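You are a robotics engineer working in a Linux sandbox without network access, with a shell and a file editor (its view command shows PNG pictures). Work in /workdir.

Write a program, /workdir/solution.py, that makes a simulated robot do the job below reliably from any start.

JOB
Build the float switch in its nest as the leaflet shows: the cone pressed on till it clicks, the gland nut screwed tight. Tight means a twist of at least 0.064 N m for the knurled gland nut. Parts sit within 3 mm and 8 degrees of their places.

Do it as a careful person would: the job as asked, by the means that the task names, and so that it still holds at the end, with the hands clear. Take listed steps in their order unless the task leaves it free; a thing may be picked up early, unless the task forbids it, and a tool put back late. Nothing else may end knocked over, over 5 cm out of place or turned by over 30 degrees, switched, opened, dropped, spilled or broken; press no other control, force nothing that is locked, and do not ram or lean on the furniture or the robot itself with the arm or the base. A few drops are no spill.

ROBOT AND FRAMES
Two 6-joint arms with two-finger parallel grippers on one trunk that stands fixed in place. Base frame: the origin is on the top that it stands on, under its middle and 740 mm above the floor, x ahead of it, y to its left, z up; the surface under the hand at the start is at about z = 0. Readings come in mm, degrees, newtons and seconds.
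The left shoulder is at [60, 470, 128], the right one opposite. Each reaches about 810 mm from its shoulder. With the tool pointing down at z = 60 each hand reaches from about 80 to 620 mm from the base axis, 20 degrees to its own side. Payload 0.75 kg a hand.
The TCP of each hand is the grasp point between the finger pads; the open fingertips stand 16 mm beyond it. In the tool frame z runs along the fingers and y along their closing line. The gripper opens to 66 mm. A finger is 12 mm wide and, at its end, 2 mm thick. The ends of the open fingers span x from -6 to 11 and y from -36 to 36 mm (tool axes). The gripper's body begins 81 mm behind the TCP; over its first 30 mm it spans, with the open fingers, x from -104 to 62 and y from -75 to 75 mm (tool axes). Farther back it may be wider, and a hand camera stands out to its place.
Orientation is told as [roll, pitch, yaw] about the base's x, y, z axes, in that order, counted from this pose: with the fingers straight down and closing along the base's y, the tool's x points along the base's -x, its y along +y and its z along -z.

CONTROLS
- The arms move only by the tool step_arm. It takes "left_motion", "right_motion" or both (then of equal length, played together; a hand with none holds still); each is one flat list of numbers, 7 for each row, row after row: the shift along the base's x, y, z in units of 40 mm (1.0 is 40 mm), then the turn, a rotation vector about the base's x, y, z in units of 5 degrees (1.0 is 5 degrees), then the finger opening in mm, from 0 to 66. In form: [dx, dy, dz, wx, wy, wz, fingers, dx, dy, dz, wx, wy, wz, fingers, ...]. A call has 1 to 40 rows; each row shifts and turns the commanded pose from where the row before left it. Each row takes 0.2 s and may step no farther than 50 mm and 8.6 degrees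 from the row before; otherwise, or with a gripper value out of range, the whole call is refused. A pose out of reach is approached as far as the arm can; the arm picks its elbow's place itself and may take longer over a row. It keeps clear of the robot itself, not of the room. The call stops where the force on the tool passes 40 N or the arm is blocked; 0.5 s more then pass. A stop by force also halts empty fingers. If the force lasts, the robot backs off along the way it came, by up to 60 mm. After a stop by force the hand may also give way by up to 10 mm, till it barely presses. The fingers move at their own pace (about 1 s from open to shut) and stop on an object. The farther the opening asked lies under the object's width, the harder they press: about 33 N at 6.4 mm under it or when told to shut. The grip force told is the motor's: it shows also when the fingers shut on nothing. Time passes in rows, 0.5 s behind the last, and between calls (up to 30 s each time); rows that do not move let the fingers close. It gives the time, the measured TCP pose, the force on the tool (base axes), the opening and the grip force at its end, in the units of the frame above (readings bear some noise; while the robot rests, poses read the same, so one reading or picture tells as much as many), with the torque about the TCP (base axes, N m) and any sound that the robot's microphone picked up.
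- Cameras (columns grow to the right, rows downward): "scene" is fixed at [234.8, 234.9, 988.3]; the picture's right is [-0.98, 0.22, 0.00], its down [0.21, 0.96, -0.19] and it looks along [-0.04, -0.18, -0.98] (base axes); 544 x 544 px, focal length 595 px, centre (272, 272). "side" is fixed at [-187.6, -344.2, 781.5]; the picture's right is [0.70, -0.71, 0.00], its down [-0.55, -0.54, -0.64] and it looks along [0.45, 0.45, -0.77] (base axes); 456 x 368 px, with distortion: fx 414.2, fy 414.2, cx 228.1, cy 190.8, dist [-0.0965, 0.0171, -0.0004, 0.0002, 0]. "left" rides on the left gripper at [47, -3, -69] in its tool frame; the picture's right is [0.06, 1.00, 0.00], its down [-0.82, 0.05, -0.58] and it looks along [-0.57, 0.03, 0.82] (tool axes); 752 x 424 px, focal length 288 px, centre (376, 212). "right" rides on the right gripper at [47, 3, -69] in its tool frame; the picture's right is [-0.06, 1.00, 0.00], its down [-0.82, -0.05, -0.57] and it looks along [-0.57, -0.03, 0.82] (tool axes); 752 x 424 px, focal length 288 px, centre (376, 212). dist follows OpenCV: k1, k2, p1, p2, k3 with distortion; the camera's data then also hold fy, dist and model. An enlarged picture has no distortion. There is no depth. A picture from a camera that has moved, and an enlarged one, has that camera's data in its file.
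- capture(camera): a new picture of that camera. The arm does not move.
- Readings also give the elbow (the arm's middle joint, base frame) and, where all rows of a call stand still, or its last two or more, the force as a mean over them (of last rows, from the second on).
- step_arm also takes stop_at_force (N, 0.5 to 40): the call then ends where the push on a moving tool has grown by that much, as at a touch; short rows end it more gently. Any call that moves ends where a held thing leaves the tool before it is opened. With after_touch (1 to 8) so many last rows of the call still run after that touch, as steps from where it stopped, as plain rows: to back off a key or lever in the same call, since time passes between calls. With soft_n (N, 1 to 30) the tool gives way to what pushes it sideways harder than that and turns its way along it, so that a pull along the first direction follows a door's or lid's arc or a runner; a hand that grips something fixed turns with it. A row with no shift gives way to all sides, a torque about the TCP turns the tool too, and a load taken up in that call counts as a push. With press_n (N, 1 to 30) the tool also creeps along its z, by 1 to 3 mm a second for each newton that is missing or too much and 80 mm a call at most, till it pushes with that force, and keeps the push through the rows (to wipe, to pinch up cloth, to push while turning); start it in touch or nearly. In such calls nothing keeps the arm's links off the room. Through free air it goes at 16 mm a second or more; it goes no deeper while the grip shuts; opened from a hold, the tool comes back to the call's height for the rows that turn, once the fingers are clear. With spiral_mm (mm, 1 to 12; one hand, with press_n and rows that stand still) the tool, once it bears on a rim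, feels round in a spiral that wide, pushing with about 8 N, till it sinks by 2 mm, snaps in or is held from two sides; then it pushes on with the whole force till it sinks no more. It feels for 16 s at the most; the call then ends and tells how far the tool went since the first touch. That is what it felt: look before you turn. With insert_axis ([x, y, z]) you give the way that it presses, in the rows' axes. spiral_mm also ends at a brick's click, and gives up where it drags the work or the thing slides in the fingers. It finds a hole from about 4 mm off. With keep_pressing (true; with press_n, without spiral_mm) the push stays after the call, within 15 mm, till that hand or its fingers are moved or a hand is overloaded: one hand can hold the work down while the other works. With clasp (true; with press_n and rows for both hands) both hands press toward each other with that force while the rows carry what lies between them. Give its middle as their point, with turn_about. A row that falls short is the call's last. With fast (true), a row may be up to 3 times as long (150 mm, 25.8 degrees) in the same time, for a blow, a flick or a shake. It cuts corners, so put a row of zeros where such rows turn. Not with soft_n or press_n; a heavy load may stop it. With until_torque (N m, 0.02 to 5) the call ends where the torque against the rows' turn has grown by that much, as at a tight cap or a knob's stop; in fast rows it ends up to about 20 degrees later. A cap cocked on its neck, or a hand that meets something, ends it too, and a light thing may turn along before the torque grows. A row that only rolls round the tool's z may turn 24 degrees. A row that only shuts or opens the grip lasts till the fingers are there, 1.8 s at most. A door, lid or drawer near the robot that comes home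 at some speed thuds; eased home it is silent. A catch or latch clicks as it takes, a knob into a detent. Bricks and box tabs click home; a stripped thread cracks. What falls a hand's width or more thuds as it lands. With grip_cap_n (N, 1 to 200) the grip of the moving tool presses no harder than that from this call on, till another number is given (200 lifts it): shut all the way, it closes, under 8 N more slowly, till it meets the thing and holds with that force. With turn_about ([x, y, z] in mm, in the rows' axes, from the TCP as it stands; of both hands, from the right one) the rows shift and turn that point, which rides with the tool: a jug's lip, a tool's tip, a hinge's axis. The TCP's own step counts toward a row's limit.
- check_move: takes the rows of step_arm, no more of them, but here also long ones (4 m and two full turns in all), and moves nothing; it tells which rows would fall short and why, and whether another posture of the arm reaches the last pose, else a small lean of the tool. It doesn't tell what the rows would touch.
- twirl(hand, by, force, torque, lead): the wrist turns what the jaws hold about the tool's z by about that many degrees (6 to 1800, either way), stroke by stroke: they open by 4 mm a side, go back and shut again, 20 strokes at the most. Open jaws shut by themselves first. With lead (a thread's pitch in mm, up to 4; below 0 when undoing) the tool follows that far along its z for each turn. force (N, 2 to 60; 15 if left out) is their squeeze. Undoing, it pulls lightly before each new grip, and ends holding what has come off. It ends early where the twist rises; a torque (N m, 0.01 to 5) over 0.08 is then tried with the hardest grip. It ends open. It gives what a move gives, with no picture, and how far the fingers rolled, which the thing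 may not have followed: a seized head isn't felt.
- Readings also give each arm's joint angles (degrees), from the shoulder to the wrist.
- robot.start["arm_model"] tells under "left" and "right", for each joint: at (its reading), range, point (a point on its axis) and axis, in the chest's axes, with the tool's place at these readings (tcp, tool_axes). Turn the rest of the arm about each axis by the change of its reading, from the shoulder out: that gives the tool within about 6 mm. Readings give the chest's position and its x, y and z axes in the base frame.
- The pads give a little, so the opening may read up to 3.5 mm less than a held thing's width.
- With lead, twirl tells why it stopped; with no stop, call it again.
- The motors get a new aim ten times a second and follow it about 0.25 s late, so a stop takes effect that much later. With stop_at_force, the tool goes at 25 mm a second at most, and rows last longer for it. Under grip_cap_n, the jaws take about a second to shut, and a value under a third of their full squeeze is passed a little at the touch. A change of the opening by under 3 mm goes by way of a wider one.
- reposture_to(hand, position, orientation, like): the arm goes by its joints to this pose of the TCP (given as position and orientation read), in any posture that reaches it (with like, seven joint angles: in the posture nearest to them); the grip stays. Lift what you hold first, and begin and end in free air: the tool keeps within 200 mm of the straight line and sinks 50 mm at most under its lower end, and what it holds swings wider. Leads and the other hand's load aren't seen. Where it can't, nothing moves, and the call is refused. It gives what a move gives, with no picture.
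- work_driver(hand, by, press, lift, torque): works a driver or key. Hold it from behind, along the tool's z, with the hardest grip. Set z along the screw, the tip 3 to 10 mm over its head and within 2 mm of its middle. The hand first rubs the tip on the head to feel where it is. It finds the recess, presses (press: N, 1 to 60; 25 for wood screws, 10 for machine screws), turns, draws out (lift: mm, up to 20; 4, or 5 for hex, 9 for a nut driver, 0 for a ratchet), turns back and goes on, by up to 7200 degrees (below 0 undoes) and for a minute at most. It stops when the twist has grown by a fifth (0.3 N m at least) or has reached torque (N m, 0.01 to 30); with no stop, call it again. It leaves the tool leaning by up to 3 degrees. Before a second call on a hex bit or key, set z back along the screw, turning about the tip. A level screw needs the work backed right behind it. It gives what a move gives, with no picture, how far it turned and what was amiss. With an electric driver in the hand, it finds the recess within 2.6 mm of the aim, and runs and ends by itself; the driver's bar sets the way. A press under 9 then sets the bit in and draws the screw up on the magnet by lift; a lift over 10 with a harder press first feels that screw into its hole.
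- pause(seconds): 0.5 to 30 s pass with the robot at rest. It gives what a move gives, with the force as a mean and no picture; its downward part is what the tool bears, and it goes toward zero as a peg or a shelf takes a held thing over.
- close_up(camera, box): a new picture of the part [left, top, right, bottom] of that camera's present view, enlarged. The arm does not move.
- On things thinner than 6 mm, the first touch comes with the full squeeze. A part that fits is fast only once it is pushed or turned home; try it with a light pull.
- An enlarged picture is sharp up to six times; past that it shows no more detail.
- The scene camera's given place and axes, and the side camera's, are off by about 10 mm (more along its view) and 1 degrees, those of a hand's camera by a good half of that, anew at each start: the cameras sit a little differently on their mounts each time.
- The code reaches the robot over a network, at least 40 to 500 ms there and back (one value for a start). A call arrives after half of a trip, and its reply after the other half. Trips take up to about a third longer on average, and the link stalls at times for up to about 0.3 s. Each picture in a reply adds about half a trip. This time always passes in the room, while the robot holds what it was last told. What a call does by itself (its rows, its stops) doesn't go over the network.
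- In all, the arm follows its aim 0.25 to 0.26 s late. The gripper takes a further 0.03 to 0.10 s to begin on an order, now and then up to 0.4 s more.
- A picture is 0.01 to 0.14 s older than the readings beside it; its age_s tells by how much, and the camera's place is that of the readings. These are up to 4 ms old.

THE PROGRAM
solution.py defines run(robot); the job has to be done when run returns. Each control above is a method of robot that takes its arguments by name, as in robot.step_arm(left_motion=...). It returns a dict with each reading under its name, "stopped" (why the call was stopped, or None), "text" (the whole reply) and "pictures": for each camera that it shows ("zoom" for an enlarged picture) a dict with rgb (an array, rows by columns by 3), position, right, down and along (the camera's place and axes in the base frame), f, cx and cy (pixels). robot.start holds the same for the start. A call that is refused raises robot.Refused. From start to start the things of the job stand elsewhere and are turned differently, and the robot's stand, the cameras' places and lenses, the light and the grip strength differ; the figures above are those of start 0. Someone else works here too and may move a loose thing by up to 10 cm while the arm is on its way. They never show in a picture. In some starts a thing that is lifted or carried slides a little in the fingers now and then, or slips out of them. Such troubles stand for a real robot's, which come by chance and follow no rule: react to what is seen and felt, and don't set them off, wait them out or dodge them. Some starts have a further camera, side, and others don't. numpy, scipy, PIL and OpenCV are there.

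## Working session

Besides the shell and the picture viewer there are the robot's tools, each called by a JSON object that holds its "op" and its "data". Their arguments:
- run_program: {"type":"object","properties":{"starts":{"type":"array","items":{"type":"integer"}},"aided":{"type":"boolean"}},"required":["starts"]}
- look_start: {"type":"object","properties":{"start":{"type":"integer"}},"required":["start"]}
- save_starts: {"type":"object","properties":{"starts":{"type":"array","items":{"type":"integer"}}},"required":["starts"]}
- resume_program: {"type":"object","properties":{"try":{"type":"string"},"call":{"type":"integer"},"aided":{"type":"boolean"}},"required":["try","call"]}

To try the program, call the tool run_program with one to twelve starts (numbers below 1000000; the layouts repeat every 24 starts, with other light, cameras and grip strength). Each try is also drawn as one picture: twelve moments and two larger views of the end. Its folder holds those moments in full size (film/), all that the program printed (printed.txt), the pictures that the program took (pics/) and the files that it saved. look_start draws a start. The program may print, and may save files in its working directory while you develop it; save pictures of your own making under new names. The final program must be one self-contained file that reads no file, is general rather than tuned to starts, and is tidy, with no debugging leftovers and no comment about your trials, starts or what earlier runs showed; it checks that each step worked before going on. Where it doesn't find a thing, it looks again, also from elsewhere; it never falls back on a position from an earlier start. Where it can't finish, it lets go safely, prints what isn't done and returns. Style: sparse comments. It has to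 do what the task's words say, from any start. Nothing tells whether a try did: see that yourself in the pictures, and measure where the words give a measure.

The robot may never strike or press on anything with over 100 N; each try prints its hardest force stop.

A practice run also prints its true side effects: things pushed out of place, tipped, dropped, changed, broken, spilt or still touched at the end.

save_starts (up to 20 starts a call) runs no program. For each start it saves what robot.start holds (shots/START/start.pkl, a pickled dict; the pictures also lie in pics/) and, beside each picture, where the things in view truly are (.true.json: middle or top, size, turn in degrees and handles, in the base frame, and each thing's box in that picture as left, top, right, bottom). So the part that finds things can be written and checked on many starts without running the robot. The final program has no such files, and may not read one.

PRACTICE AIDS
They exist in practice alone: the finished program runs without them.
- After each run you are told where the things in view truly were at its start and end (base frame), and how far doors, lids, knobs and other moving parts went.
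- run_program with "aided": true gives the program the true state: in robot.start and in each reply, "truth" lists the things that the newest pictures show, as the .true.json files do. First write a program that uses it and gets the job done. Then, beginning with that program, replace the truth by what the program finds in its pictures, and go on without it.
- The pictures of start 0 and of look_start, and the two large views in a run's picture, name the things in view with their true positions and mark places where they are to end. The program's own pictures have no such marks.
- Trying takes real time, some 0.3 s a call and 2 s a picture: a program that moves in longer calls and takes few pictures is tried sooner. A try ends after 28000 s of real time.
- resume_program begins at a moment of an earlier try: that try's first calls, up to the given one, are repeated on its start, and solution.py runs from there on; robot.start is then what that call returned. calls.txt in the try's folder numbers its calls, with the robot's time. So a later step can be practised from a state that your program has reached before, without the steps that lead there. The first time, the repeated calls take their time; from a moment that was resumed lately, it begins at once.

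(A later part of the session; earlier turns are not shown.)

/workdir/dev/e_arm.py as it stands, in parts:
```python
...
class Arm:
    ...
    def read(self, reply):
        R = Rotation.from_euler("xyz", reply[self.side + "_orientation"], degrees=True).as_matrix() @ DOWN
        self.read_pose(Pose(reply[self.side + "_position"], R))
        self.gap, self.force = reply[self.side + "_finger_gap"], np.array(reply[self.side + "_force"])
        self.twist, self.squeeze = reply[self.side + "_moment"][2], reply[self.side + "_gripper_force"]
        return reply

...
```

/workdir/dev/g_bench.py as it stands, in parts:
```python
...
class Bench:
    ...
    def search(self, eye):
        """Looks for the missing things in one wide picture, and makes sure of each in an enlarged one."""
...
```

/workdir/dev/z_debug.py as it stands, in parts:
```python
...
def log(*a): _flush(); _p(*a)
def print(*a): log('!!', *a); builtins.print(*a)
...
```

```bash
cd /workdir; cut -c1-200 runs/042_start52/log.txt
```

```text
choose(guide, [-41.31 185.85   0.  ]) -> ((left, 5.93, 0.00), 34.43)  #82(+0) t0
       T cup z33.0 y26.0 t0.0 carrier z13.0 y101.0 t0.0 cone z30.0 y5.0 t0.0 nut z11.0 y-170.0 t0.0
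travel(right, [ 310. -470.  280.]) -> None miss [-1.36 -0.24 -7.79 -0.52  0.55 -0.13] stance [  0.06 251.36 287.79   0.08  -0.55] #83(+1) t175
       T cup z33.0 y26.0 t0.0 carrier z13.0 y101.0 t0.0 cone z30.0 y5.0 t0.0 nut z11.0 y-170.0 t0.0
0 [313.51 451.43 281.26] [([-40.0, 188.0, 25.0], 0)]
       T cup z33.0 y26.0 t0.0 carrier z13.0 y101.0 t0.0 cone z30.0 y5.0 t0.0 nut z11.0 y-170.0 t0.0
2 [310.21 401.35 257.67] [([-40.0, 188.0, 25.0], 0)]
       T cup z33.0 y26.0 t0.0 carrier z13.0 y101.0 t0.0 cone z30.0 y5.0 t0.0 nut z11.0 y-170.0 t0.0
4 [294.83 347.11 237.45] [([-40.0, 188.0, 25.0], 0)]
       T cup z33.0 y26.0 t0.0 carrier z13.0 y101.0 t0.0 cone z30.0 y5.0 t0.0 nut z11.0 y-170.0 t0.0
6 [267.61 297.72 215.86] [([-40.0, 188.0, 25.0], 0)]
       T cup z33.0 y26.0 t0.0 carrier z13.0 y101.0 t0.0 cone z30.0 y5.0 t0.0 nut z11.0 y-170.0 t0.0
8 [230.25 254.25 194.7 ] [([-40.0, 188.0, 25.0], 0)]
       T cup z33.0 y26.0 t0.0 carrier z13.0 y101.0 t0.0 cone z30.0 y5.0 t0.0 nut z11.0 y-170.0 t0.0
10 [184.65 218.77 175.35] [([-40.0, 188.0, 25.0], 0)]
       T cup z33.0 y26.0 t0.0 carrier z13.0 y101.0 t0.0 cone z30.0 y5.0 t0.0 nut z11.0 y-170.0 t0.0
12 [133.39 192.84 154.05] [([-40.0, 188.0, 25.0], 0)]
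       T cup z33.0 y26.0 t0.0 carrier z13.0 y101.0 t0.0 cone z30.0 y5.0 t0.0 nut z11.0 y-170.0 t0.0
14 [ 72.71 178.71 132.23] [([-40.0, 188.0, 25.0], 0)]
       T cup z33.0 y26.0 t0.0 carrier z13.0 y101.0 t0.0 cone z30.0 y5.0 t0.0 nut z11.0 y-170.0 t0.0
16 [ 13.58 177.91 108.85] [([24.0, 183.0, 27.0], 11)]
       T cup z33.0 y26.0 t0.0 carrier z13.0 y101.0 t0.0 cone z30.0 y5.0 t0.0 nut z11.0 y-170.0 t0.0
18 [-33.55 184.15  97.48] [([57.0, 181.0, 14.0], 90)]
       T cup z33.0 y26.0 t0.0 carrier z13.0 y101.0 t0.0 cone z30.0 y5.0 t0.0 nut z11.0 y-170.0 t0.0
20 [-39.17 185.46  93.45] [([57.0, 181.0, 14.0], 90)]
```

```bash
cd /workdir; grep -H "^!! Mishap" runs/0[234]*/log.txt | grep "where it was\|been moved" | awk -F: '{print $1,$3}' | sed 's/runs.//; s/.log.txt//' | uniq; cat dev/d_room.py; cat dev/f_calibrate.py
```

```text
033_start2  the gasket isn't where it was. Trying again.
033_start5  the ball guide isn't where it was. Trying again.
034_start0  the microswitch carrier isn't where it was. Trying again.
034_start0  the gland nut isn't where it was. Trying again.
039_start8  the microswitch carrier isn't where it was. Trying again.
041_start50  the gland nut isn't where it was. Trying again.
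041_start52  the ball guide isn't where it was. Trying again.
041_start63  the gasket isn't where it was. Trying again.
041_start66  the float cup isn't where it was. Trying again.
# ---------------------------------------------------------------- the arms' geometry and the room around them

class Linkage:
    """An arm's geometry. Its joints: bearing, rise, elbow, and the wrist's roll, pitch and roll.

    A stance is a tool pose with a level closing line: bearing and radius from the shoulder, height, roll and lean.
    """
    AXES = np.array([(0, 0, 1), (0, -1, 0), (0, 1, 0), (1, 0, 0), (0, 1, 0), (1, 0, 0)], float)
    FLANGE = np.array([(0, 0, 1), (0, 1, 0), (-1, 0, 0)], float)
    LINKS = np.array([(130, 26, 0, 32), (170, 34, 0, 32), (210, 42, 0, 32), (250, 48, 0, 34), (290, 45, 0, 42),
                      (306, 0, 0, 44), (306, 0, 50, 42), (306, 0, 100, 30), (306, 0, 140, 30), (306, 0, 180, 32),
                      (306, 0, 220, 36), (306, 0, 260, 38)], float)

    def __init__(self, model, chest):
        points = np.array(model["point"]) + chest
        self.shoulder = points[1]
        self.upper, self.fore = norm(points[3] - points[1]), norm(points[5] - points[3])
        self.hand = norm(model["tcp"] + chest - points[5])

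    def chain(self, q):
        """The tool's pose, and each joint's axis and place."""
        R, p, axes, places = np.eye(3), self.shoulder, [], []
        for angle, axis, length in zip(q, self.AXES, (0, self.upper, self.fore, 0, 0, self.hand)):
            axes.append(R @ axis)
            places.append(p)
            R = R @ turn(axis * angle)
            p = p + R[:, 0] * length
        return Pose(p, R @ self.FLANGE), np.array(axes), np.array(places)

    def bends(self, radius, height):
        """Rise and elbow angle that put the wrist at this radius and height from the shoulder."""
        u, f, d = self.upper, self.fore, np.hypot(radius, height)
        rise = np.arctan2(height, radius) + np.arccos(np.clip((u * u + d * d - f * f) / (2 * u * d), -1, 1))
        return rise, np.arccos(np.clip((d * d - u * u - f * f) / (2 * u * f), -1, 1))

    def joints(self, pose):
        x, y, z = pose.p - self.hand * pose.R[:, 2] - self.shoulder
        bearing = math.atan2(y, x)
        rise, elbow = self.bends(math.hypot(x, y), z)
        M = turn((0, rise - elbow, 0)) @ turn(-UP * bearing) @ pose.R @ self.FLANGE.T
        return np.array([bearing, rise, elbow, math.atan2(M[1, 0], -M[2, 0]), math.acos(np.clip(M[0, 0], -1, 1)),
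                         math.atan2(M[0, 1], M[0, 2])])

    def stance(self, pose):
        x, y, _ = pose.p - self.shoulder
        bearing, yaw = math.atan2(y, x), math.atan2(-pose.R[0, 1], pose.R[1, 1])
        return np.array([bearing, math.hypot(x, y), pose.p[2], wrap(yaw - bearing), math.asin(pose.R[2, 0])])

    def tools(self, stances):
        bearing, radius, z, roll, lean = stances.T
        c, s, cl, sl = np.cos(bearing + roll), np.sin(bearing + roll), np.cos(lean), np.sin(lean)
        p = np.column_stack([radius * np.cos(bearing), radius * np.sin(bearing), z]) + [*self.shoulder[:2], 0]
        return p, np.array([[-c * cl, -s, -c * sl], [-s * cl, c, -s * sl], [sl, 0 * c, -cl]]).transpose(2, 0, 1)

    def pose(self, stance):
        return Pose(*(v[0] for v in self.tools(stance[None])))

    def balls(self, stances, hand):
        """Spheres (x, y, z, radius) that cover the arm in each stance, and how far (roughly mm) it is within reach."""
        p, R = self.tools(stances)
        wrist = p - self.hand * R[:, :, 2] - self.shoulder
        radius, outward = np.hypot(*wrist[:, :2].T), unit(wrist * [1, 1, 0])
        rise, elbow = self.bends(radius, wrist[:, 2])
        along, back, fore = (np.cos(a)[:, None] * outward + np.outer(np.sin(a), UP)
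                             for a in (rise, rise + math.pi / 2, rise - elbow))
        links = self.LINKS[:, :3] @ np.stack([along, back, fore], 1) + self.shoulder
        centres = np.concatenate([links, p[:, None] + hand[:, :3] @ R.transpose(0, 2, 1)], 1)
        radii = np.tile(np.r_[self.LINKS[:, 3], hand[:, 3]], (len(p), 1))
        pitch = np.arccos(np.clip((fore * R[:, :, 2]).sum(1), -1, 1))
        leeway = [self.upper + self.fore - 3 - np.linalg.norm(wrist, axis=1), radius - 100,
                  300 * (122 * DEG - pitch), 300 * (pitch - 20 * DEG), 300 * (168 * DEG - abs(stances[:, 3])),
                  300 * (165 * DEG - abs(stances[:, 0]))]
        return np.dstack([centres, radii]).astype(np.float32), np.min(leeway, 0)


def hand_balls(gap):
    body = [(0, 0, -100, 24), (47, 0, -72, 18), (40, 0, -100, 20), (-45, 0, -105, 24), (-85, 0, -108, 26),
            (-115, 0, -115, 30), (0, 0, -140, 42), (0, 0, -195, 48)]
    for side in (-1, 1):
        body += [(0, 30 * side, -100, 24), (0, 60 * side, -100, 22)]
        body += [(x, side * (gap / 2 + y), z, r) for x, y, z, r in
                 ((2.5, 1, 12, 4.5), (2, 3, 3, 7), (1, 7, -10, 11), (-1, 12, -28, 16), (-5, 14, -55, 22))]
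    return np.array(body, float)


def leaflet_face(across, up):
    """Points on the leaflet's printed face, counted from the middle of its bottom edge."""
    across, up = (v.ravel() for v in np.meshgrid(across, up))
    return np.column_stack([across, 0.5 * up - 96.5, np.maximum(0.866 * up, 0)])


LEAFLET = Block("white", np.vstack([leaflet_face([-210, 210], [0, 306]), [(-210, 100, 0), (210, 100, 0)],
                                    [(-210, 62, 265), (210, 62, 265)]]))
POLE = np.array([-4.0, 0, 110]), unit(np.array([-0.335, 0, 1])), 17.0


def post_distance(balls, posts):
    """From each sphere to the nearest of some upright cylinders (x, y, radius, height)."""
    if not len(posts):
        return np.full(balls.shape[:-1], np.inf)
    x, y, radius, height = np.array(posts, np.float32).T
    aside = np.hypot(balls[..., :1] - x, balls[..., 1:2] - y) - radius
    above = balls[..., 2:3] - height
    distance = np.hypot(np.maximum(aside, 0), np.maximum(above, 0)) + np.minimum(np.maximum(aside, above), 0)
    return distance.min(-1) - balls[..., 3]


class Room:
    """What one arm must keep clear of: fixed posts, loose things as posts, the leaflet, the pole and the other arm."""

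    def __init__(self, linkage, hand, fixed, loose, leaflet, other):
        self.linkage, self.hand = linkage, hand
        self.fixed, self.loose, self.leaflet, self.other = fixed, loose, leaflet, other

    def clearance(self, stances):
        """The least distance to anything in each stance. Distances to the small loose things count double."""
        balls, leeway = self.linkage.balls(np.atleast_2d(stances), self.hand)
        centres, radii = balls[..., :3], balls[..., 3]
        foot, axis, radius = POLE
        local = self.leaflet.inv()(centres)
        hand = balls[:, -len(self.hand):]
        distances = [post_distance(hand, self.fixed), 2 * post_distance(hand, self.loose),
                     np.linalg.norm(np.cross(centres - foot, axis), axis=-1) - radius - radii,
                     (local @ LEAFLET.planes[:, :3].T + LEAFLET.planes[:, 3]).max(-1) - radii]
        if len(self.other):
            squares = ((centres ** 2).sum(-1)[..., None] + (self.other[:, :3] ** 2).sum(-1)
                       - 2 * centres @ self.other[:, :3].T)
            distances.append((np.sqrt(np.abs(squares)) - self.other[:, 3]).min(-1) - radii)
        return np.minimum(np.hstack(distances).min(1), 2 * leeway)

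    def route(self, start, goal, comfort):
        """Corner stances from start to goal that keep their distance, and the least clearance on the way."""
        scale = np.array([400, 1, 1, 100, 400.0])
        share = ((np.arange(10) + 0.5) / 10)[:, None]
        random = np.random.default_rng(0)

        def judge(vias):
            corners = np.concatenate([np.tile(start, (len(vias), 1, 1)), vias, np.tile(goal, (len(vias), 1, 1))], 1)
            legs = np.diff(corners, axis=1)
            stances = corners[:, :-1, None] + share * legs[:, :, None]
            clear = self.clearance(stances.reshape(-1, 5)).reshape(stances.shape[:3])
            lack = np.maximum(1 - clear / comfort, 0)
            cost = (1 + 10 * lack ** 2).mean(2) * np.linalg.norm(legs * scale, axis=2)
            return cost.sum(1) + 100 * np.maximum(ends - clear.min((1, 2)), 0), clear.min((1, 2))

        ends = min(0.6 * comfort, *self.clearance([start, goal]))
        best = start + np.array([[1 / 3], [2 / 3]]) * (goal - start)
        cost, clear = judge(best[None])
        if clear[0] >= comfort:
            return [start, goal], clear[0]
        high = np.array([start, goal])
        high[:, 2] = max(start[2], goal[2])
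        for attempt in range(3):
            for spread in (140, 140, 90, 60, 40, 25, 15):
                vias = random.normal(size=(60, 2, 5)) * (random.random((60, 2, 5)) < 0.5) * spread / scale
                vias[:30] += best
                vias[30:] += high if spread > 100 else best
                vias[0], vias[30] = best, high
                vias[..., 2] = np.maximum(vias[..., 2], min(start[2], goal[2]))
                cost, clear = judge(vias)
                best = vias[np.argmin(cost)]
            if clear[np.argmin(cost)] > min(ends - 3, 10):
                break
        return [start, *best, goal], clear[np.argmin(cost)]


# ---------------------------------------------------------------- self-calibration

class Calibration:
    """Fits the cameras' places, the joints' zero offsets and the things' places to all sightings so far."""
    FLOOR = {"scene": (0.7, 0.7, 3, 0.01, 0.01, 0.005), "hand": (0.6, 0.6, 0.8, 0.005, 0.005, 0.005),
             "fingers": (0.2, 0.2, 0.4, 0.004, 0.004, 0.004)}

    def __init__(self, arms, pictures):
        self.arms = {arm.side: arm for arm in arms}
        self.told = {"scene": View.told_camera(pictures["scene"])}
        self.values, self.spreads, self.slots, self.sightings = np.zeros(0), np.zeros(0), {}, []
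        self.add("scene", np.zeros(6), [10, 10, 15] + [1.0 * DEG] * 3)
        for arm in arms:
            self.told[arm.side] = arm.told.inv() @ View.told_camera(pictures[arm.side])
            self.add(arm.side, np.zeros(6), [5] * 3 + [0.6 * DEG] * 3)
            self.add((arm.side, "joints"), np.zeros(6), [2.0 * DEG] * 6)

    def add(self, key, values, spreads):
        self.slots[key] = slice(len(self.values), len(self.values) + len(values))
        self.values, self.spreads = np.r_[self.values, values], np.r_[self.spreads, spreads]
        self.covariance = np.diag(self.spreads ** 2)

    def mount(self, eye):
        return self.told[eye].moved(self.values[self.slots[eye]])

    def camera(self, eye):
        return self.mount(eye) if eye == "scene" else self.arms[eye].pose @ self.mount(eye)

    def place(self, key):
        if key not in self.slots:
            return Pose()
        x, y, yaw = self.values[self.slots[key]]
        return upright((x, y, 0), yaw)

    def linearise(self, eye, q, key, relative):
        """A sighting's misfit, and how that changes with the values."""
        J = np.zeros((6, len(self.values)))
        tool = Pose()
        if q is not None:
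            tool, axes, places = self.arms[eye].linkage.chain(q + self.values[self.slots[eye, "joints"]])
        camera = tool @ self.mount(eye)
        seen = camera @ relative
        J[:, self.slots[eye]] = np.block([[tool.R, np.cross(tool.R.T, seen.p - camera.p).T], [np.zeros((3, 3)), tool.R]])
        if q is not None:
            J[:, self.slots[eye, "joints"]] = np.hstack([np.cross(axes, seen.p - places), axes]).T
        place = self.place(key)
        if key in self.slots:
            J[[0, 1, 5], self.slots[key]] = -np.eye(3)
        if key not in ("nest", "fingers"):
            place, J[5] = upright(place.p, seen.yaw), 0
        return place.to(seen), J

    def doubt(self, eye, key):
        """How far from its place (3 shifts, 3 turns) a thing may show in a camera."""
        q = None if eye == "scene" else self.arms[eye].q
        _, J = self.linearise(eye, q, key, self.camera(eye).inv() @ self.place(key))
        return np.sqrt(np.diag(J @ self.covariance @ J.T) + np.square(self.FLOOR["hand"]))

    def note(self, eye, key, camera, found):
        """Adds a sighting. That of the fingers is made in the tool's frame."""
        kind = "scene" if eye == "scene" else "fingers" if key == "fingers" else "hand"
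        if key not in self.slots and key not in ("fingers", "mast"):
            self.add(key, [*found.pose.p[:2], found.pose.yaw], [np.inf] * 3)
        noise = np.linalg.inv(found.information + np.diag([1e-4] * 3 + [1.0] * 3)) + np.diag(np.square(self.FLOOR[kind]))
        q = self.arms[eye].q if kind == "hand" else None
        self.sightings.append((eye, q, key, camera.inv() @ found.pose, np.linalg.inv(noise)))
        for step in range(5):
            H, pull = np.diag(self.spreads ** -2.0 + 1e-9), -self.values / self.spreads ** 2
            for k, (*sighting, weight) in enumerate(self.sightings):
                misfit, J = self.linearise(*sighting)
                if step or k + 1 < len(self.sightings):
                    weight = weight / (1 + misfit @ weight @ misfit / 20)
                H += J.T @ weight @ J
                pull -= J.T @ weight @ misfit
            self.covariance = np.linalg.inv(H)
            self.values = self.values + self.covariance @ pull
        for side, arm in self.arms.items():
            arm.offsets = self.values[self.slots[side, "joints"]]
```

```bash
cd /workdir; python3 - <<'EOF'
import glob,re
for f in sorted(glob.glob('runs/0[34][3491]*/log.txt')):
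    T=open(f).read()
    if '== (cone)' not in T or 'start' not in f: continue
    L=T[T.index('== (cone)'):].split('\n'); out=[]; seat=None; on=False
    for i,l in enumerate(L):
        if l.startswith('line_up'): on=True; seat=float(re.search(r'-> \[(.*?)\]',l)[1].split()[2])
        if on and 'heard' in l: out.append('SNAP')
        if on and l.startswith('bear'): out.append(l.split(' ->')[0]+'F'+re.search(r'F \[(.*?)\]',l)[1].split()[2])
        if on and l.startswith('insert'): out.append(f"short {float(re.search(r'foot .(.*?)\]',l)[1].split()[2])-seat:.1f} F{re.search(r'F \[(.*?)\]',l)[1].split()[2]}")
        if on and l.startswith('inspect'):
            z=float(re.search(r'at \[(.*?)\]',L[i-1])[1].split()[2]); s=float(re.search(r'-> \[(.*?)\]',L[i-2])[1].split()[2]); out.append(f'seen {z-s:.1f}'); break
    print(f.split('/')[1],*out)
EOF
grep -h "^set_fingers(32.50)" runs/041*/log.txt | awk '{print $5}' | tr '\n' ' '; echo; grep -h "^set_fingers(42.50)" runs/0[34][3491]*/log.txt | awk '{print $5}' | tr '\n' ' '; echo; grep "^turn_nut\|carrier sup" runs/041_start55/log.txt | cut -c1-120 | awk '/carrier/{c=$0} /turn_nut/{a[n++]=$0} END{print c; for(i=n-12;i<n;i++) print a[i]}'
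```

```text
033_start19 SNAP short 1.1 F14.7 seen 1.4
033_start2 SNAP bear(12)F25.3 bear(0)F2.9 short 1.2 F2.9 seen 1.7
033_start5 SNAP bear(12)F19.3 bear(0)F-3.5 short 1.3 F-3.5 seen 1.6
033_start7 SNAP short 1.4 F15.7 seen 1.6
034_start0 SNAP bear(12)F17.1 bear(0)F-5.3 short 5.2 F-5.3 seen 1.9
034_start1 SNAP bear(12)F20.4 bear(0)F2.7 short 1.3 F2.7 seen 1.5
034_start3 SNAP bear(12)F22.1 bear(0)F0.9 short 1.3 F0.9 seen 1.6
034_start6 SNAP bear(12)F21.3 bear(0)F1.4 short 1.9 F1.4 seen 1.6
034_start9 SNAP short 1.5 F15.5 seen 1.9
039_start10 SNAP short 1.4 F15.9 seen 1.4
039_start12 SNAP bear(12)F11.6 bear(0)F1.2 short 2.1 F1.2 seen 1.9
039_start13 SNAP bear(12)F23. bear(0)F2.1 short 1.0 F2.1 seen 1.2
039_start14 SNAP bear(12)F21.7 bear(0)F5.5 short 1.3 F5.5 seen 1.4
039_start16 SNAP bear(12)F20.1 bear(0)F3.1 short 2.1 F3.1 seen 2.2
039_start17 SNAP bear(12)F18. bear(0)F-1.3 short 0.8 F-1.3 seen 1.4
039_start21 SNAP bear(12)F18.6 bear(0)F7.9 short 1.5 F7.9 seen 1.6
039_start22 SNAP bear(12)F14.2 bear(0)F2.4 short 1.8 F2.4 seen 1.3
039_start6 SNAP bear(12)F21.1 bear(0)F-2.6 short 1.4 F-2.6 seen 1.7
039_start8 SNAP bear(12)F21.3 bear(0)F1.5 short 1.6 F1.5 seen 2.1
041_start48 SNAP bear(12)F20.9 bear(0)F-5.1 short 2.1 F-5.1 seen 2.5
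041_start49 SNAP bear(12)F18.5 bear(0)F-4.3 short 1.2 F-4.3 seen 1.4
041_start50 SNAP bear(12)F21.1 bear(0)F6.2 short 1.4 F6.2 seen 1.6
041_start55 SNAP short 2.0 F16.9 seen 1.8
041_start57 SNAP short 1.6 F7. seen 1.8
041_start59 SNAP bear(12)F21.9 bear(0)F5.2 short 1.8 F5.2 seen 1.9
041_start63 SNAP short 1.5 F14.8 seen 3.2
041_start66 SNAP bear(12)F21.4 bear(0)F-1.4 short 1.9 F-1.4 seen 1.7
041_start68 SNAP short 2.0 F5.3 seen 2.0
31.9 32.4 32.3 32.3 32.9 32.6 31.8 32.8 32.5 32.4 32.2 
42.4 42.6 42.6 42.9 42.6 42.6 43.0 42.8 43.0 42.2 42.8 42.6 42.9 42.0 42.7 43.0 42.6 42.8 42.7 42.8 42.6 42.6 39.9 41.4 42.6 39.8 42.6 41.2 42.2 42.9 42.7 
   [49] carrier sup 0.92 n 184 loc 0.00 at [ 98.28 -79.97  54.76] tilt [ 0.06 -0.37] yaw 99
turn_nut(right, 9.44, 0.37, 0.07, 0.28) -> False turned 1793 #313(+2) t478
turn_nut(right, 5.97, 0.37, 0.07, 0.28) -> False turned 1993 #321(+2) t492
turn_nut(right, 2.49, 0.37, 0.07, 0.28) -> False turned 2134 #330(+2) t506
turn_nut(right, 0.11, 0.06, 0.11) -> False turned 2140 #341(+2) t520
turn_nut(right, 0.11, 0.06, 0.11) -> False turned 2145 #343(+2) t522
turn_nut(right, 0.11, 0.06, 0.11) -> False turned 2151 #345(+2) t525
turn_nut(right, 0.11, 0.06, 0.11) -> False turned 2156 #347(+2) t527
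turn_nut(right, 0.11, 0.06, 0.11) -> False turned 2161 #349(+2) t530
turn_nut(right, 0.11, 0.06, 0.11) -> False turned 2167 #351(+2) t532
turn_nut(right, 0.11, 0.06, 0.11) -> True turned 2169 #353(+2) t535
turn_nut(right, 0.11, 0.06, 0.11) -> False turned 2175 #355(+2) t538
turn_nut(right, 0.11, 0.06, 0.11) -> True turned 2179 #366(+2) t551
```

```bash
cd /workdir; sed -n 1,48p dev/a_geom.py; sed -n 98,210p dev/a_geom.py
```

```text
"""Builds the float switch: cup, ball guide, ball, switch carrier, gasket, cone, gland nut."""
import math
from collections import namedtuple
from functools import partial

import cv2
import numpy as np
from scipy import ndimage
from scipy.spatial import ConvexHull
from scipy.spatial.transform import Rotation

UP = np.array([0.0, 0.0, 1.0])
DOWN = np.diag([-1.0, 1.0, -1.0])
DEG = math.pi / 180


class Failed(Exception):
    pass


# ---------------------------------------------------------------- geometry

def turn(v):
    return cv2.Rodrigues(np.asarray(v, float))[0]


def unturn(R):
    return Rotation.from_matrix(R).as_rotvec()


def unit(v):
    return v / np.maximum(np.linalg.norm(v, axis=-1, keepdims=True), 1e-12)


def norm(v):
    return float(np.linalg.norm(v))


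def wrap(a, period=2 * math.pi):
    return (a + period / 2) % period - period / 2


def swing(a, b):
    """The shortest rotation that takes direction a to direction b."""
    axis = np.cross(a, b)
    return turn(unit(axis) * math.atan2(norm(axis), a @ b))


        self.smooth = smooth

    def edges(self, eye, step):
        """Points, tangents and outward normals of the creases and of the outline seen from eye."""
        out = []

        def add(rz, phi, n, tangent=None):
            c, s, o = np.cos(phi), np.sin(phi), np.ones_like(phi)
            t = [-s, c, 0 * o] if tangent is None else [tangent[0] * c, tangent[0] * s, tangent[1] * o]
            out.append(np.column_stack([rz[0] * c, rz[0] * s, rz[1] * o, *t, n[0] * c, n[0] * s, n[1] * o]))

        for i in np.flatnonzero(self.a[:, 0]):
            count = max(12, int(2 * math.pi * self.a[i, 0] / step))
            phi = np.arange(count) * 2 * math.pi / count
            if i in self.smooth:
                sight = np.column_stack([eye[0] * np.cos(phi) + eye[1] * np.sin(phi), eye[2] + 0 * phi]) - self.a[i]
                phi = phi[(sight @ self.normal[i]) * (sight @ self.normal[i - 1]) < 0]
            add(self.a[i], phi, self.corner[i])
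        far, bearing = max(math.hypot(eye[0], eye[1]), 1e-6), math.atan2(eye[1], eye[0])
        for a, b, n in zip(self.a, self.b, self.normal):
            if n[0] < 0.05:
                continue
            cos = (n @ a - n[1] * eye[2]) / (n[0] * far)
            if abs(cos) < 1:
                count = max(1, int(norm(b - a) / step))
                rz = (a + np.outer((np.arange(count) + 0.5) / count, b - a)).T
                for side in (-1, 1):
                    add(rz, np.full(count, bearing + side * math.acos(cos)), n, unit(b - a))
        return np.vstack(out)

    def depth(self, eye, rays):
        """How far each ray runs until it meets the solid."""
        best = np.full(len(rays), np.inf)
        dz, dd, od = rays[:, 2], (rays[:, :2] ** 2).sum(1), rays[:, :2] @ eye[:2]
        oo = eye[:2] @ eye[:2]
        with np.errstate(all="ignore"):
            for (r0, z0), (r1, z1) in zip(self.a, self.b):
                if z0 == z1:
                    t = (z0 - eye[2]) / dz
                    rr = oo + 2 * od * t + dd * t * t
                    hit = (rr >= min(r0, r1) ** 2) & (rr <= max(r0, r1) ** 2)
                    best = np.where(hit & (t > 0) & (t < best), t, best)
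                elif r0 or r1:
                    k = (r1 - r0) / (z1 - z0)
                    r = r0 + k * (eye[2] - z0)
                    qa, qb = dd - (k * dz) ** 2, od - r * k * dz
                    root = np.sqrt(qb * qb - qa * (oo - r * r))
                    for t in ((-qb - root) / qa, (-qb + root) / qa):
                        z = eye[2] + t * dz
                        hit = (z >= min(z0, z1)) & (z <= max(z0, z1))
                        best = np.where(hit & (t > 0) & (t < best), t, best)
        return best


class Sphere:
    def __init__(self, colour, radius, height):
        self.colour, self.radius, self.middle = colour, radius, UP * height

    def edges(self, eye, step):
        d = eye - self.middle
        k = self.radius / norm(d)
        phi = np.arange(0, 2 * math.pi, step / self.radius)
        R = swing(UP, unit(d))
        n = np.column_stack([np.cos(phi), np.sin(phi), 0 * phi]) * math.sqrt(1 - k * k) + UP * k
        t = np.column_stack([-np.sin(phi), np.cos(phi), 0 * phi])
        return np.hstack([self.middle + n @ R.T * self.radius, t @ R.T, n @ R.T])

    def depth(self, eye, rays):
        along = rays @ (self.middle - eye)
        inside = along ** 2 - norm(self.middle - eye) ** 2 + self.radius ** 2
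        return np.where(inside > 0, along - np.sqrt(np.abs(inside)), np.inf)


class Block:
    """The convex hull of some corners; lines names the corner pairs that show as edges."""

    def __init__(self, colour, corners, lines=()):
        self.colour, self.corners, self.lines = colour, np.array(corners, float), lines
        self.planes = np.unique(ConvexHull(self.corners).equations.round(6), axis=0)

    def edges(self, eye, step):
        out = [np.zeros((0, 9))]
        for i, j in self.lines:
            a, b = self.corners[i], self.corners[j]
            count = max(2, int(norm(b - a) / step))
            faces = np.abs(self.planes @ np.r_[(a + b) / 2, 1]) < 1e-3
            rest = np.r_[unit(b - a), unit(self.planes[faces, :3].sum(0))]
            out.append(np.hstack([a + np.outer((np.arange(count) + 0.5) / count, b - a), np.tile(rest, (count, 1))]))
        return np.vstack(out)

    def depth(self, eye, rays):
        slope = rays @ self.planes[:, :3].T
        t = -(self.planes @ np.r_[eye, 1]) / np.where(np.abs(slope) < 1e-9, 1e-9, slope)
        enter = np.where(slope < -1e-9, t, -np.inf).max(1)
        leave = np.where(slope >= -1e-9, t, np.inf).min(1)
        return np.where((enter < leave) & (enter > 0), enter, np.inf)


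def box(colour, x, y, z0, z1, lines=None):
    corners = [(sx * x, sy * y, z) for z in (z0, z1) for sx, sy in ((-1, -1), (1, -1), (1, 1), (-1, 1))]
    every = [(i, (i + 1) % 4) for i in range(4)] + [(i + 4, (i + 1) % 4 + 4) for i in range(4)]
    return Block(colour, corners, every + [(i, i + 4) for i in range(4)] if lines is None else lines)


def depth_of(things, eye, rays):
    """Distance along each ray to the nearest of things, a list of (solids, pose)."""
    best = np.full(len(rays), np.inf)
    for solids, pose in things:
        local_eye, local_rays = pose.inv()(eye), rays @ pose.R
        for solid in solids:
            best = np.minimum(best, solid.depth(local_eye, local_rays))
    return best
```

```bash
cd /workdir && wc -l dev/[a-h]_*.py && cat dev/a_geom.py dev/b_models.py
```

```text
  210 dev/a_geom.py
   49 dev/b_models.py
  265 dev/c_fit.py
  166 dev/d_room.py
  169 dev/e_arm.py
   80 dev/f_calibrate.py
  274 dev/g_bench.py
  543 dev/h_job.py
 1756 total
"""Builds the float switch: cup, ball guide, ball, switch carrier, gasket, cone, gland nut."""
import math
from collections import namedtuple
from functools import partial

import cv2
import numpy as np
from scipy import ndimage
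from scipy.spatial import ConvexHull
from scipy.spatial.transform import Rotation

UP = np.array([0.0, 0.0, 1.0])
DOWN = np.diag([-1.0, 1.0, -1.0])
DEG = math.pi / 180


class Failed(Exception):
    pass


# ---------------------------------------------------------------- geometry

def turn(v):
    return cv2.Rodrigues(np.asarray(v, float))[0]


def unturn(R):
    return Rotation.from_matrix(R).as_rotvec()


def unit(v):
    return v / np.maximum(np.linalg.norm(v, axis=-1, keepdims=True), 1e-12)


def norm(v):
    return float(np.linalg.norm(v))


def wrap(a, period=2 * math.pi):
    return (a + period / 2) % period - period / 2


def swing(a, b):
    """The shortest rotation that takes direction a to direction b."""
    axis = np.cross(a, b)
    return turn(unit(axis) * math.atan2(norm(axis), a @ b))


def tilt_of(R):
    return math.acos(min(1.0, max(-1.0, R[2, 2])))


class Pose:
    def __init__(self, p=(0, 0, 0), R=None):
        self.p = np.array(p, float)
        self.R = np.eye(3) if R is None else np.array(R, float)

    def __matmul__(self, other):
        return Pose(self.R @ other.p + self.p, self.R @ other.R)

    def __call__(self, points):
        return np.asarray(points, float) @ self.R.T + self.p

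    def inv(self):
        return Pose(-self.R.T @ self.p, self.R.T)

    def shifted(self, d):
        return Pose(self.p + d, self.R)

    def moved(self, d):
        return Pose(self.p + d[:3], turn(d[3:]) @ self.R)

    def to(self, other):
        return np.r_[other.p - self.p, unturn(other.R @ self.R.T)]

    @property
    def yaw(self):
        return math.atan2(self.R[1, 0], self.R[0, 0])


def upright(p, yaw=0.0):
    return Pose(p, turn(UP * yaw))


def pointing_down(p, yaw, lean=0.0):
    return Pose(p, turn(UP * yaw) @ DOWN @ turn((0, lean, 0)))


class Lathe:
    """A solid of revolution. Its closed profile (r, z) runs anticlockwise; smooth corners show only in outline."""

    def __init__(self, colour, profile, smooth=()):
        self.colour = colour
        self.a = np.array(profile, float)
        self.b = np.roll(self.a, -1, 0)
        self.normal = unit((self.b - self.a)[:, ::-1] * [1, -1])
        self.corner = unit(self.normal + np.roll(self.normal, 1, 0))
        self.smooth = smooth

    def edges(self, eye, step):
        """Points, tangents and outward normals of the creases and of the outline seen from eye."""
        out = []

        def add(rz, phi, n, tangent=None):
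            c, s, o = np.cos(phi), np.sin(phi), np.ones_like(phi)
            t = [-s, c, 0 * o] if tangent is None else [tangent[0] * c, tangent[0] * s, tangent[1] * o]
            out.append(np.column_stack([rz[0] * c, rz[0] * s, rz[1] * o, *t, n[0] * c, n[0] * s, n[1] * o]))

        for i in np.flatnonzero(self.a[:, 0]):
            count = max(12, int(2 * math.pi * self.a[i, 0] / step))
            phi = np.arange(count) * 2 * math.pi / count
            if i in self.smooth:
                sight = np.column_stack([eye[0] * np.cos(phi) + eye[1] * np.sin(phi), eye[2] + 0 * phi]) - self.a[i]
                phi = phi[(sight @ self.normal[i]) * (sight @ self.normal[i - 1]) < 0]
            add(self.a[i], phi, self.corner[i])
        far, bearing = max(math.hypot(eye[0], eye[1]), 1e-6), math.atan2(eye[1], eye[0])
        for a, b, n in zip(self.a, self.b, self.normal):
            if n[0] < 0.05:
                continue
            cos = (n @ a - n[1] * eye[2]) / (n[0] * far)
            if abs(cos) < 1:
                count = max(1, int(norm(b - a) / step))
                rz = (a + np.outer((np.arange(count) + 0.5) / count, b - a)).T
                for side in (-1, 1):
                    add(rz, np.full(count, bearing + side * math.acos(cos)), n, unit(b - a))
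        return np.vstack(out)

    def depth(self, eye, rays):
        """How far each ray runs until it meets the solid."""
        best = np.full(len(rays), np.inf)
        dz, dd, od = rays[:, 2], (rays[:, :2] ** 2).sum(1), rays[:, :2] @ eye[:2]
        oo = eye[:2] @ eye[:2]
        with np.errstate(all="ignore"):
            for (r0, z0), (r1, z1) in zip(self.a, self.b):
                if z0 == z1:
                    t = (z0 - eye[2]) / dz
                    rr = oo + 2 * od * t + dd * t * t
                    hit = (rr >= min(r0, r1) ** 2) & (rr <= max(r0, r1) ** 2)
                    best = np.where(hit & (t > 0) & (t < best), t, best)
                elif r0 or r1:
                    k = (r1 - r0) / (z1 - z0)
                    r = r0 + k * (eye[2] - z0)
                    qa, qb = dd - (k * dz) ** 2, od - r * k * dz
                    root = np.sqrt(qb * qb - qa * (oo - r * r))
                    for t in ((-qb - root) / qa, (-qb + root) / qa):
                        z = eye[2] + t * dz
                        hit = (z >= min(z0, z1)) & (z <= max(z0, z1))
                        best = np.where(hit & (t > 0) & (t < best), t, best)
        return best


class Sphere:
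    def __init__(self, colour, radius, height):
        self.colour, self.radius, self.middle = colour, radius, UP * height

    def edges(self, eye, step):
        d = eye - self.middle
        k = self.radius / norm(d)
        phi = np.arange(0, 2 * math.pi, step / self.radius)
        R = swing(UP, unit(d))
        n = np.column_stack([np.cos(phi), np.sin(phi), 0 * phi]) * math.sqrt(1 - k * k) + UP * k
        t = np.column_stack([-np.sin(phi), np.cos(phi), 0 * phi])
        return np.hstack([self.middle + n @ R.T * self.radius, t @ R.T, n @ R.T])

    def depth(self, eye, rays):
        along = rays @ (self.middle - eye)
        inside = along ** 2 - norm(self.middle - eye) ** 2 + self.radius ** 2
        return np.where(inside > 0, along - np.sqrt(np.abs(inside)), np.inf)


class Block:
    """The convex hull of some corners; lines names the corner pairs that show as edges."""

    def __init__(self, colour, corners, lines=()):
        self.colour, self.corners, self.lines = colour, np.array(corners, float), lines
        self.planes = np.unique(ConvexHull(self.corners).equations.round(6), axis=0)

    def edges(self, eye, step):
        out = [np.zeros((0, 9))]
        for i, j in self.lines:
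            a, b = self.corners[i], self.corners[j]
            count = max(2, int(norm(b - a) / step))
            faces = np.abs(self.planes @ np.r_[(a + b) / 2, 1]) < 1e-3
            rest = np.r_[unit(b - a), unit(self.planes[faces, :3].sum(0))]
            out.append(np.hstack([a + np.outer((np.arange(count) + 0.5) / count, b - a), np.tile(rest, (count, 1))]))
        return np.vstack(out)

    def depth(self, eye, rays):
        slope = rays @ self.planes[:, :3].T
        t = -(self.planes @ np.r_[eye, 1]) / np.where(np.abs(slope) < 1e-9, 1e-9, slope)
        enter = np.where(slope < -1e-9, t, -np.inf).max(1)
        leave = np.where(slope >= -1e-9, t, np.inf).min(1)
        return np.where((enter < leave) & (enter > 0), enter, np.inf)


def box(colour, x, y, z0, z1, lines=None):
    corners = [(sx * x, sy * y, z) for z in (z0, z1) for sx, sy in ((-1, -1), (1, -1), (1, 1), (-1, 1))]
    every = [(i, (i + 1) % 4) for i in range(4)] + [(i + 4, (i + 1) % 4 + 4) for i in range(4)]
    return Block(colour, corners, every + [(i, i + 4) for i in range(4)] if lines is None else lines)


def depth_of(things, eye, rays):
    """Distance along each ray to the nearest of things, a list of (solids, pose)."""
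    best = np.full(len(rays), np.inf)
    for solids, pose in things:
        local_eye, local_rays = pose.inv()(eye), rays @ pose.R
        for solid in solids:
            best = np.minimum(best, solid.depth(local_eye, local_rays))
    return best


# ---------------------------------------------------------------- the things (mm, z = 0 at their foot)

SHAPES = {
    "nest": [box("grey", 55, 50, 0, 8), Lathe("grey", [(37, 8), (37, 19.3), (27.1, 19.3), (25.6, 17.8), (25.6, 8)])],
    "cup": [Lathe("orange", [(0, 0), (23.5, 0), (25, 1.5), (25, 14.5), (28, 14.5), (29.5, 16), (29.5, 34.2),
                             (26.3, 34.2), (26.3, 49), (25.3, 50), (23, 50), (23, 16), (14.3, 16), (14.3, 4), (0, 4)])],
    "guide": [Lathe("white", [(10.5, 0), (13, 0), (14, 0.8), (14, 49.2), (13, 50), (10.5, 50)])],
    "ball": [Sphere("steel", 7.4, 13.5)],  # the part of it that doesn't mirror the mat
    "carrier": [Lathe("blue", [(14.3, 0), (19, 0), (19, 10.2), (0, 10.2), (0, 7), (14.3, 7)]),
                box("black", 13.8, 5.45, 10.2, 24.1)],
    "gasket": [Lathe("black", [(27.2, 0), (30, 0), (30, 8), (27.2, 8)])],
    "cone": [Lathe("orange", [(27, 0), (30, 0), (30, 26), (12.5, 49.4), (7.7, 49.4), (7.7, 59.3), (0, 59.3), (0, 45),
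                              (27, 25)])],
    "nut": [Lathe("black", [(8, 0), (12.4, 0), (12.4, 13.5), (10.5, 17.1), (7.5, 19.4), (3.8, 20.6), (0, 21), (0, 12),
                            (8, 12)], smooth=(3, 4, 5))],
    "rest": [box("tan", 22, 22, 0, 12)],
    "mast": [Lathe("grey", [(0, 0), (49.5, 0), (49.5, 40), (44, 46), (0, 46)], smooth=(2, 3))],
}

# tips: the fingertips' height when they grip it; seat, mouth: its foot's height when home, and where it begins to enter
Part = namedtuple("Part", "title radius height tips width opening onto seat mouth")
PARTS = {
    "cup": Part("float cup", 29.5, 50, 38, 52.6, 66, "nest", 8, 19.3),
    "guide": Part("ball guide", 14, 50, 40, 28, 42, "cup", 12, 24),
    "ball": Part("steel ball", 10, 20, 3, 20, 31, "guide", 12, 62),
    "carrier": Part("microswitch carrier", 19, 28, 3.5, 38, 52, "guide", 55, 62),
    "gasket": Part("gasket", 30, 8, 2, 60, 66, "cup", 42.2, 58),
    "cone": Part("cone", 30, 60, 51, 15.4, 30, "cup", 50, 58),
    "nut": Part("gland nut", 12.5, 22, 7, 24.4, 40, "cone", 100, 109.3),
}

# How things look from afar, in the order of the search: colour, level, inner and outer radius
BLOBS = {"nest": ("grey", 8, 0, 52), "cup": ("orange", 28, 0, 29), "cone": ("orange", 25, 0, 29),
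         "carrier": ("blue", 8, 0, 19), "guide": ("white", 35, 0, 13), "rest": ("tan", 10, 0, 20),
         "nut": ("dark", 10, 0, 11), "gasket": ("dark", 4, 26.5, 30.5), "ball": ("steel", 12, 0, 7)}


def fingers(gap):
    """The two fingers in the tool frame, and the blocks that carry them."""
    solids = []
    for side in (-1, 1):
        corners = [(7.65, 0, 16), (-2.45, 0, 16), (7.65, 1.3, 16), (-2.45, 1.3, 16),
                   (16.4, 4.4, -29), (-18.4, 4.4, -29), (16.4, 21.95, -29), (-18.4, 21.95, -29)]
        root = [(x, y, z) for x, z in ((12, -26), (19, -40), (19, -60), (-20, -29), (-32, -66)) for y in (6, 50)]
        for points, lines in ((corners, ((0, 1), (1, 5), (2, 6))), (root, ())):
            solids.append(Block("black", (np.array(points) + [0, gap / 2, 0]) * [1, side, 1], lines))
    return solids
```

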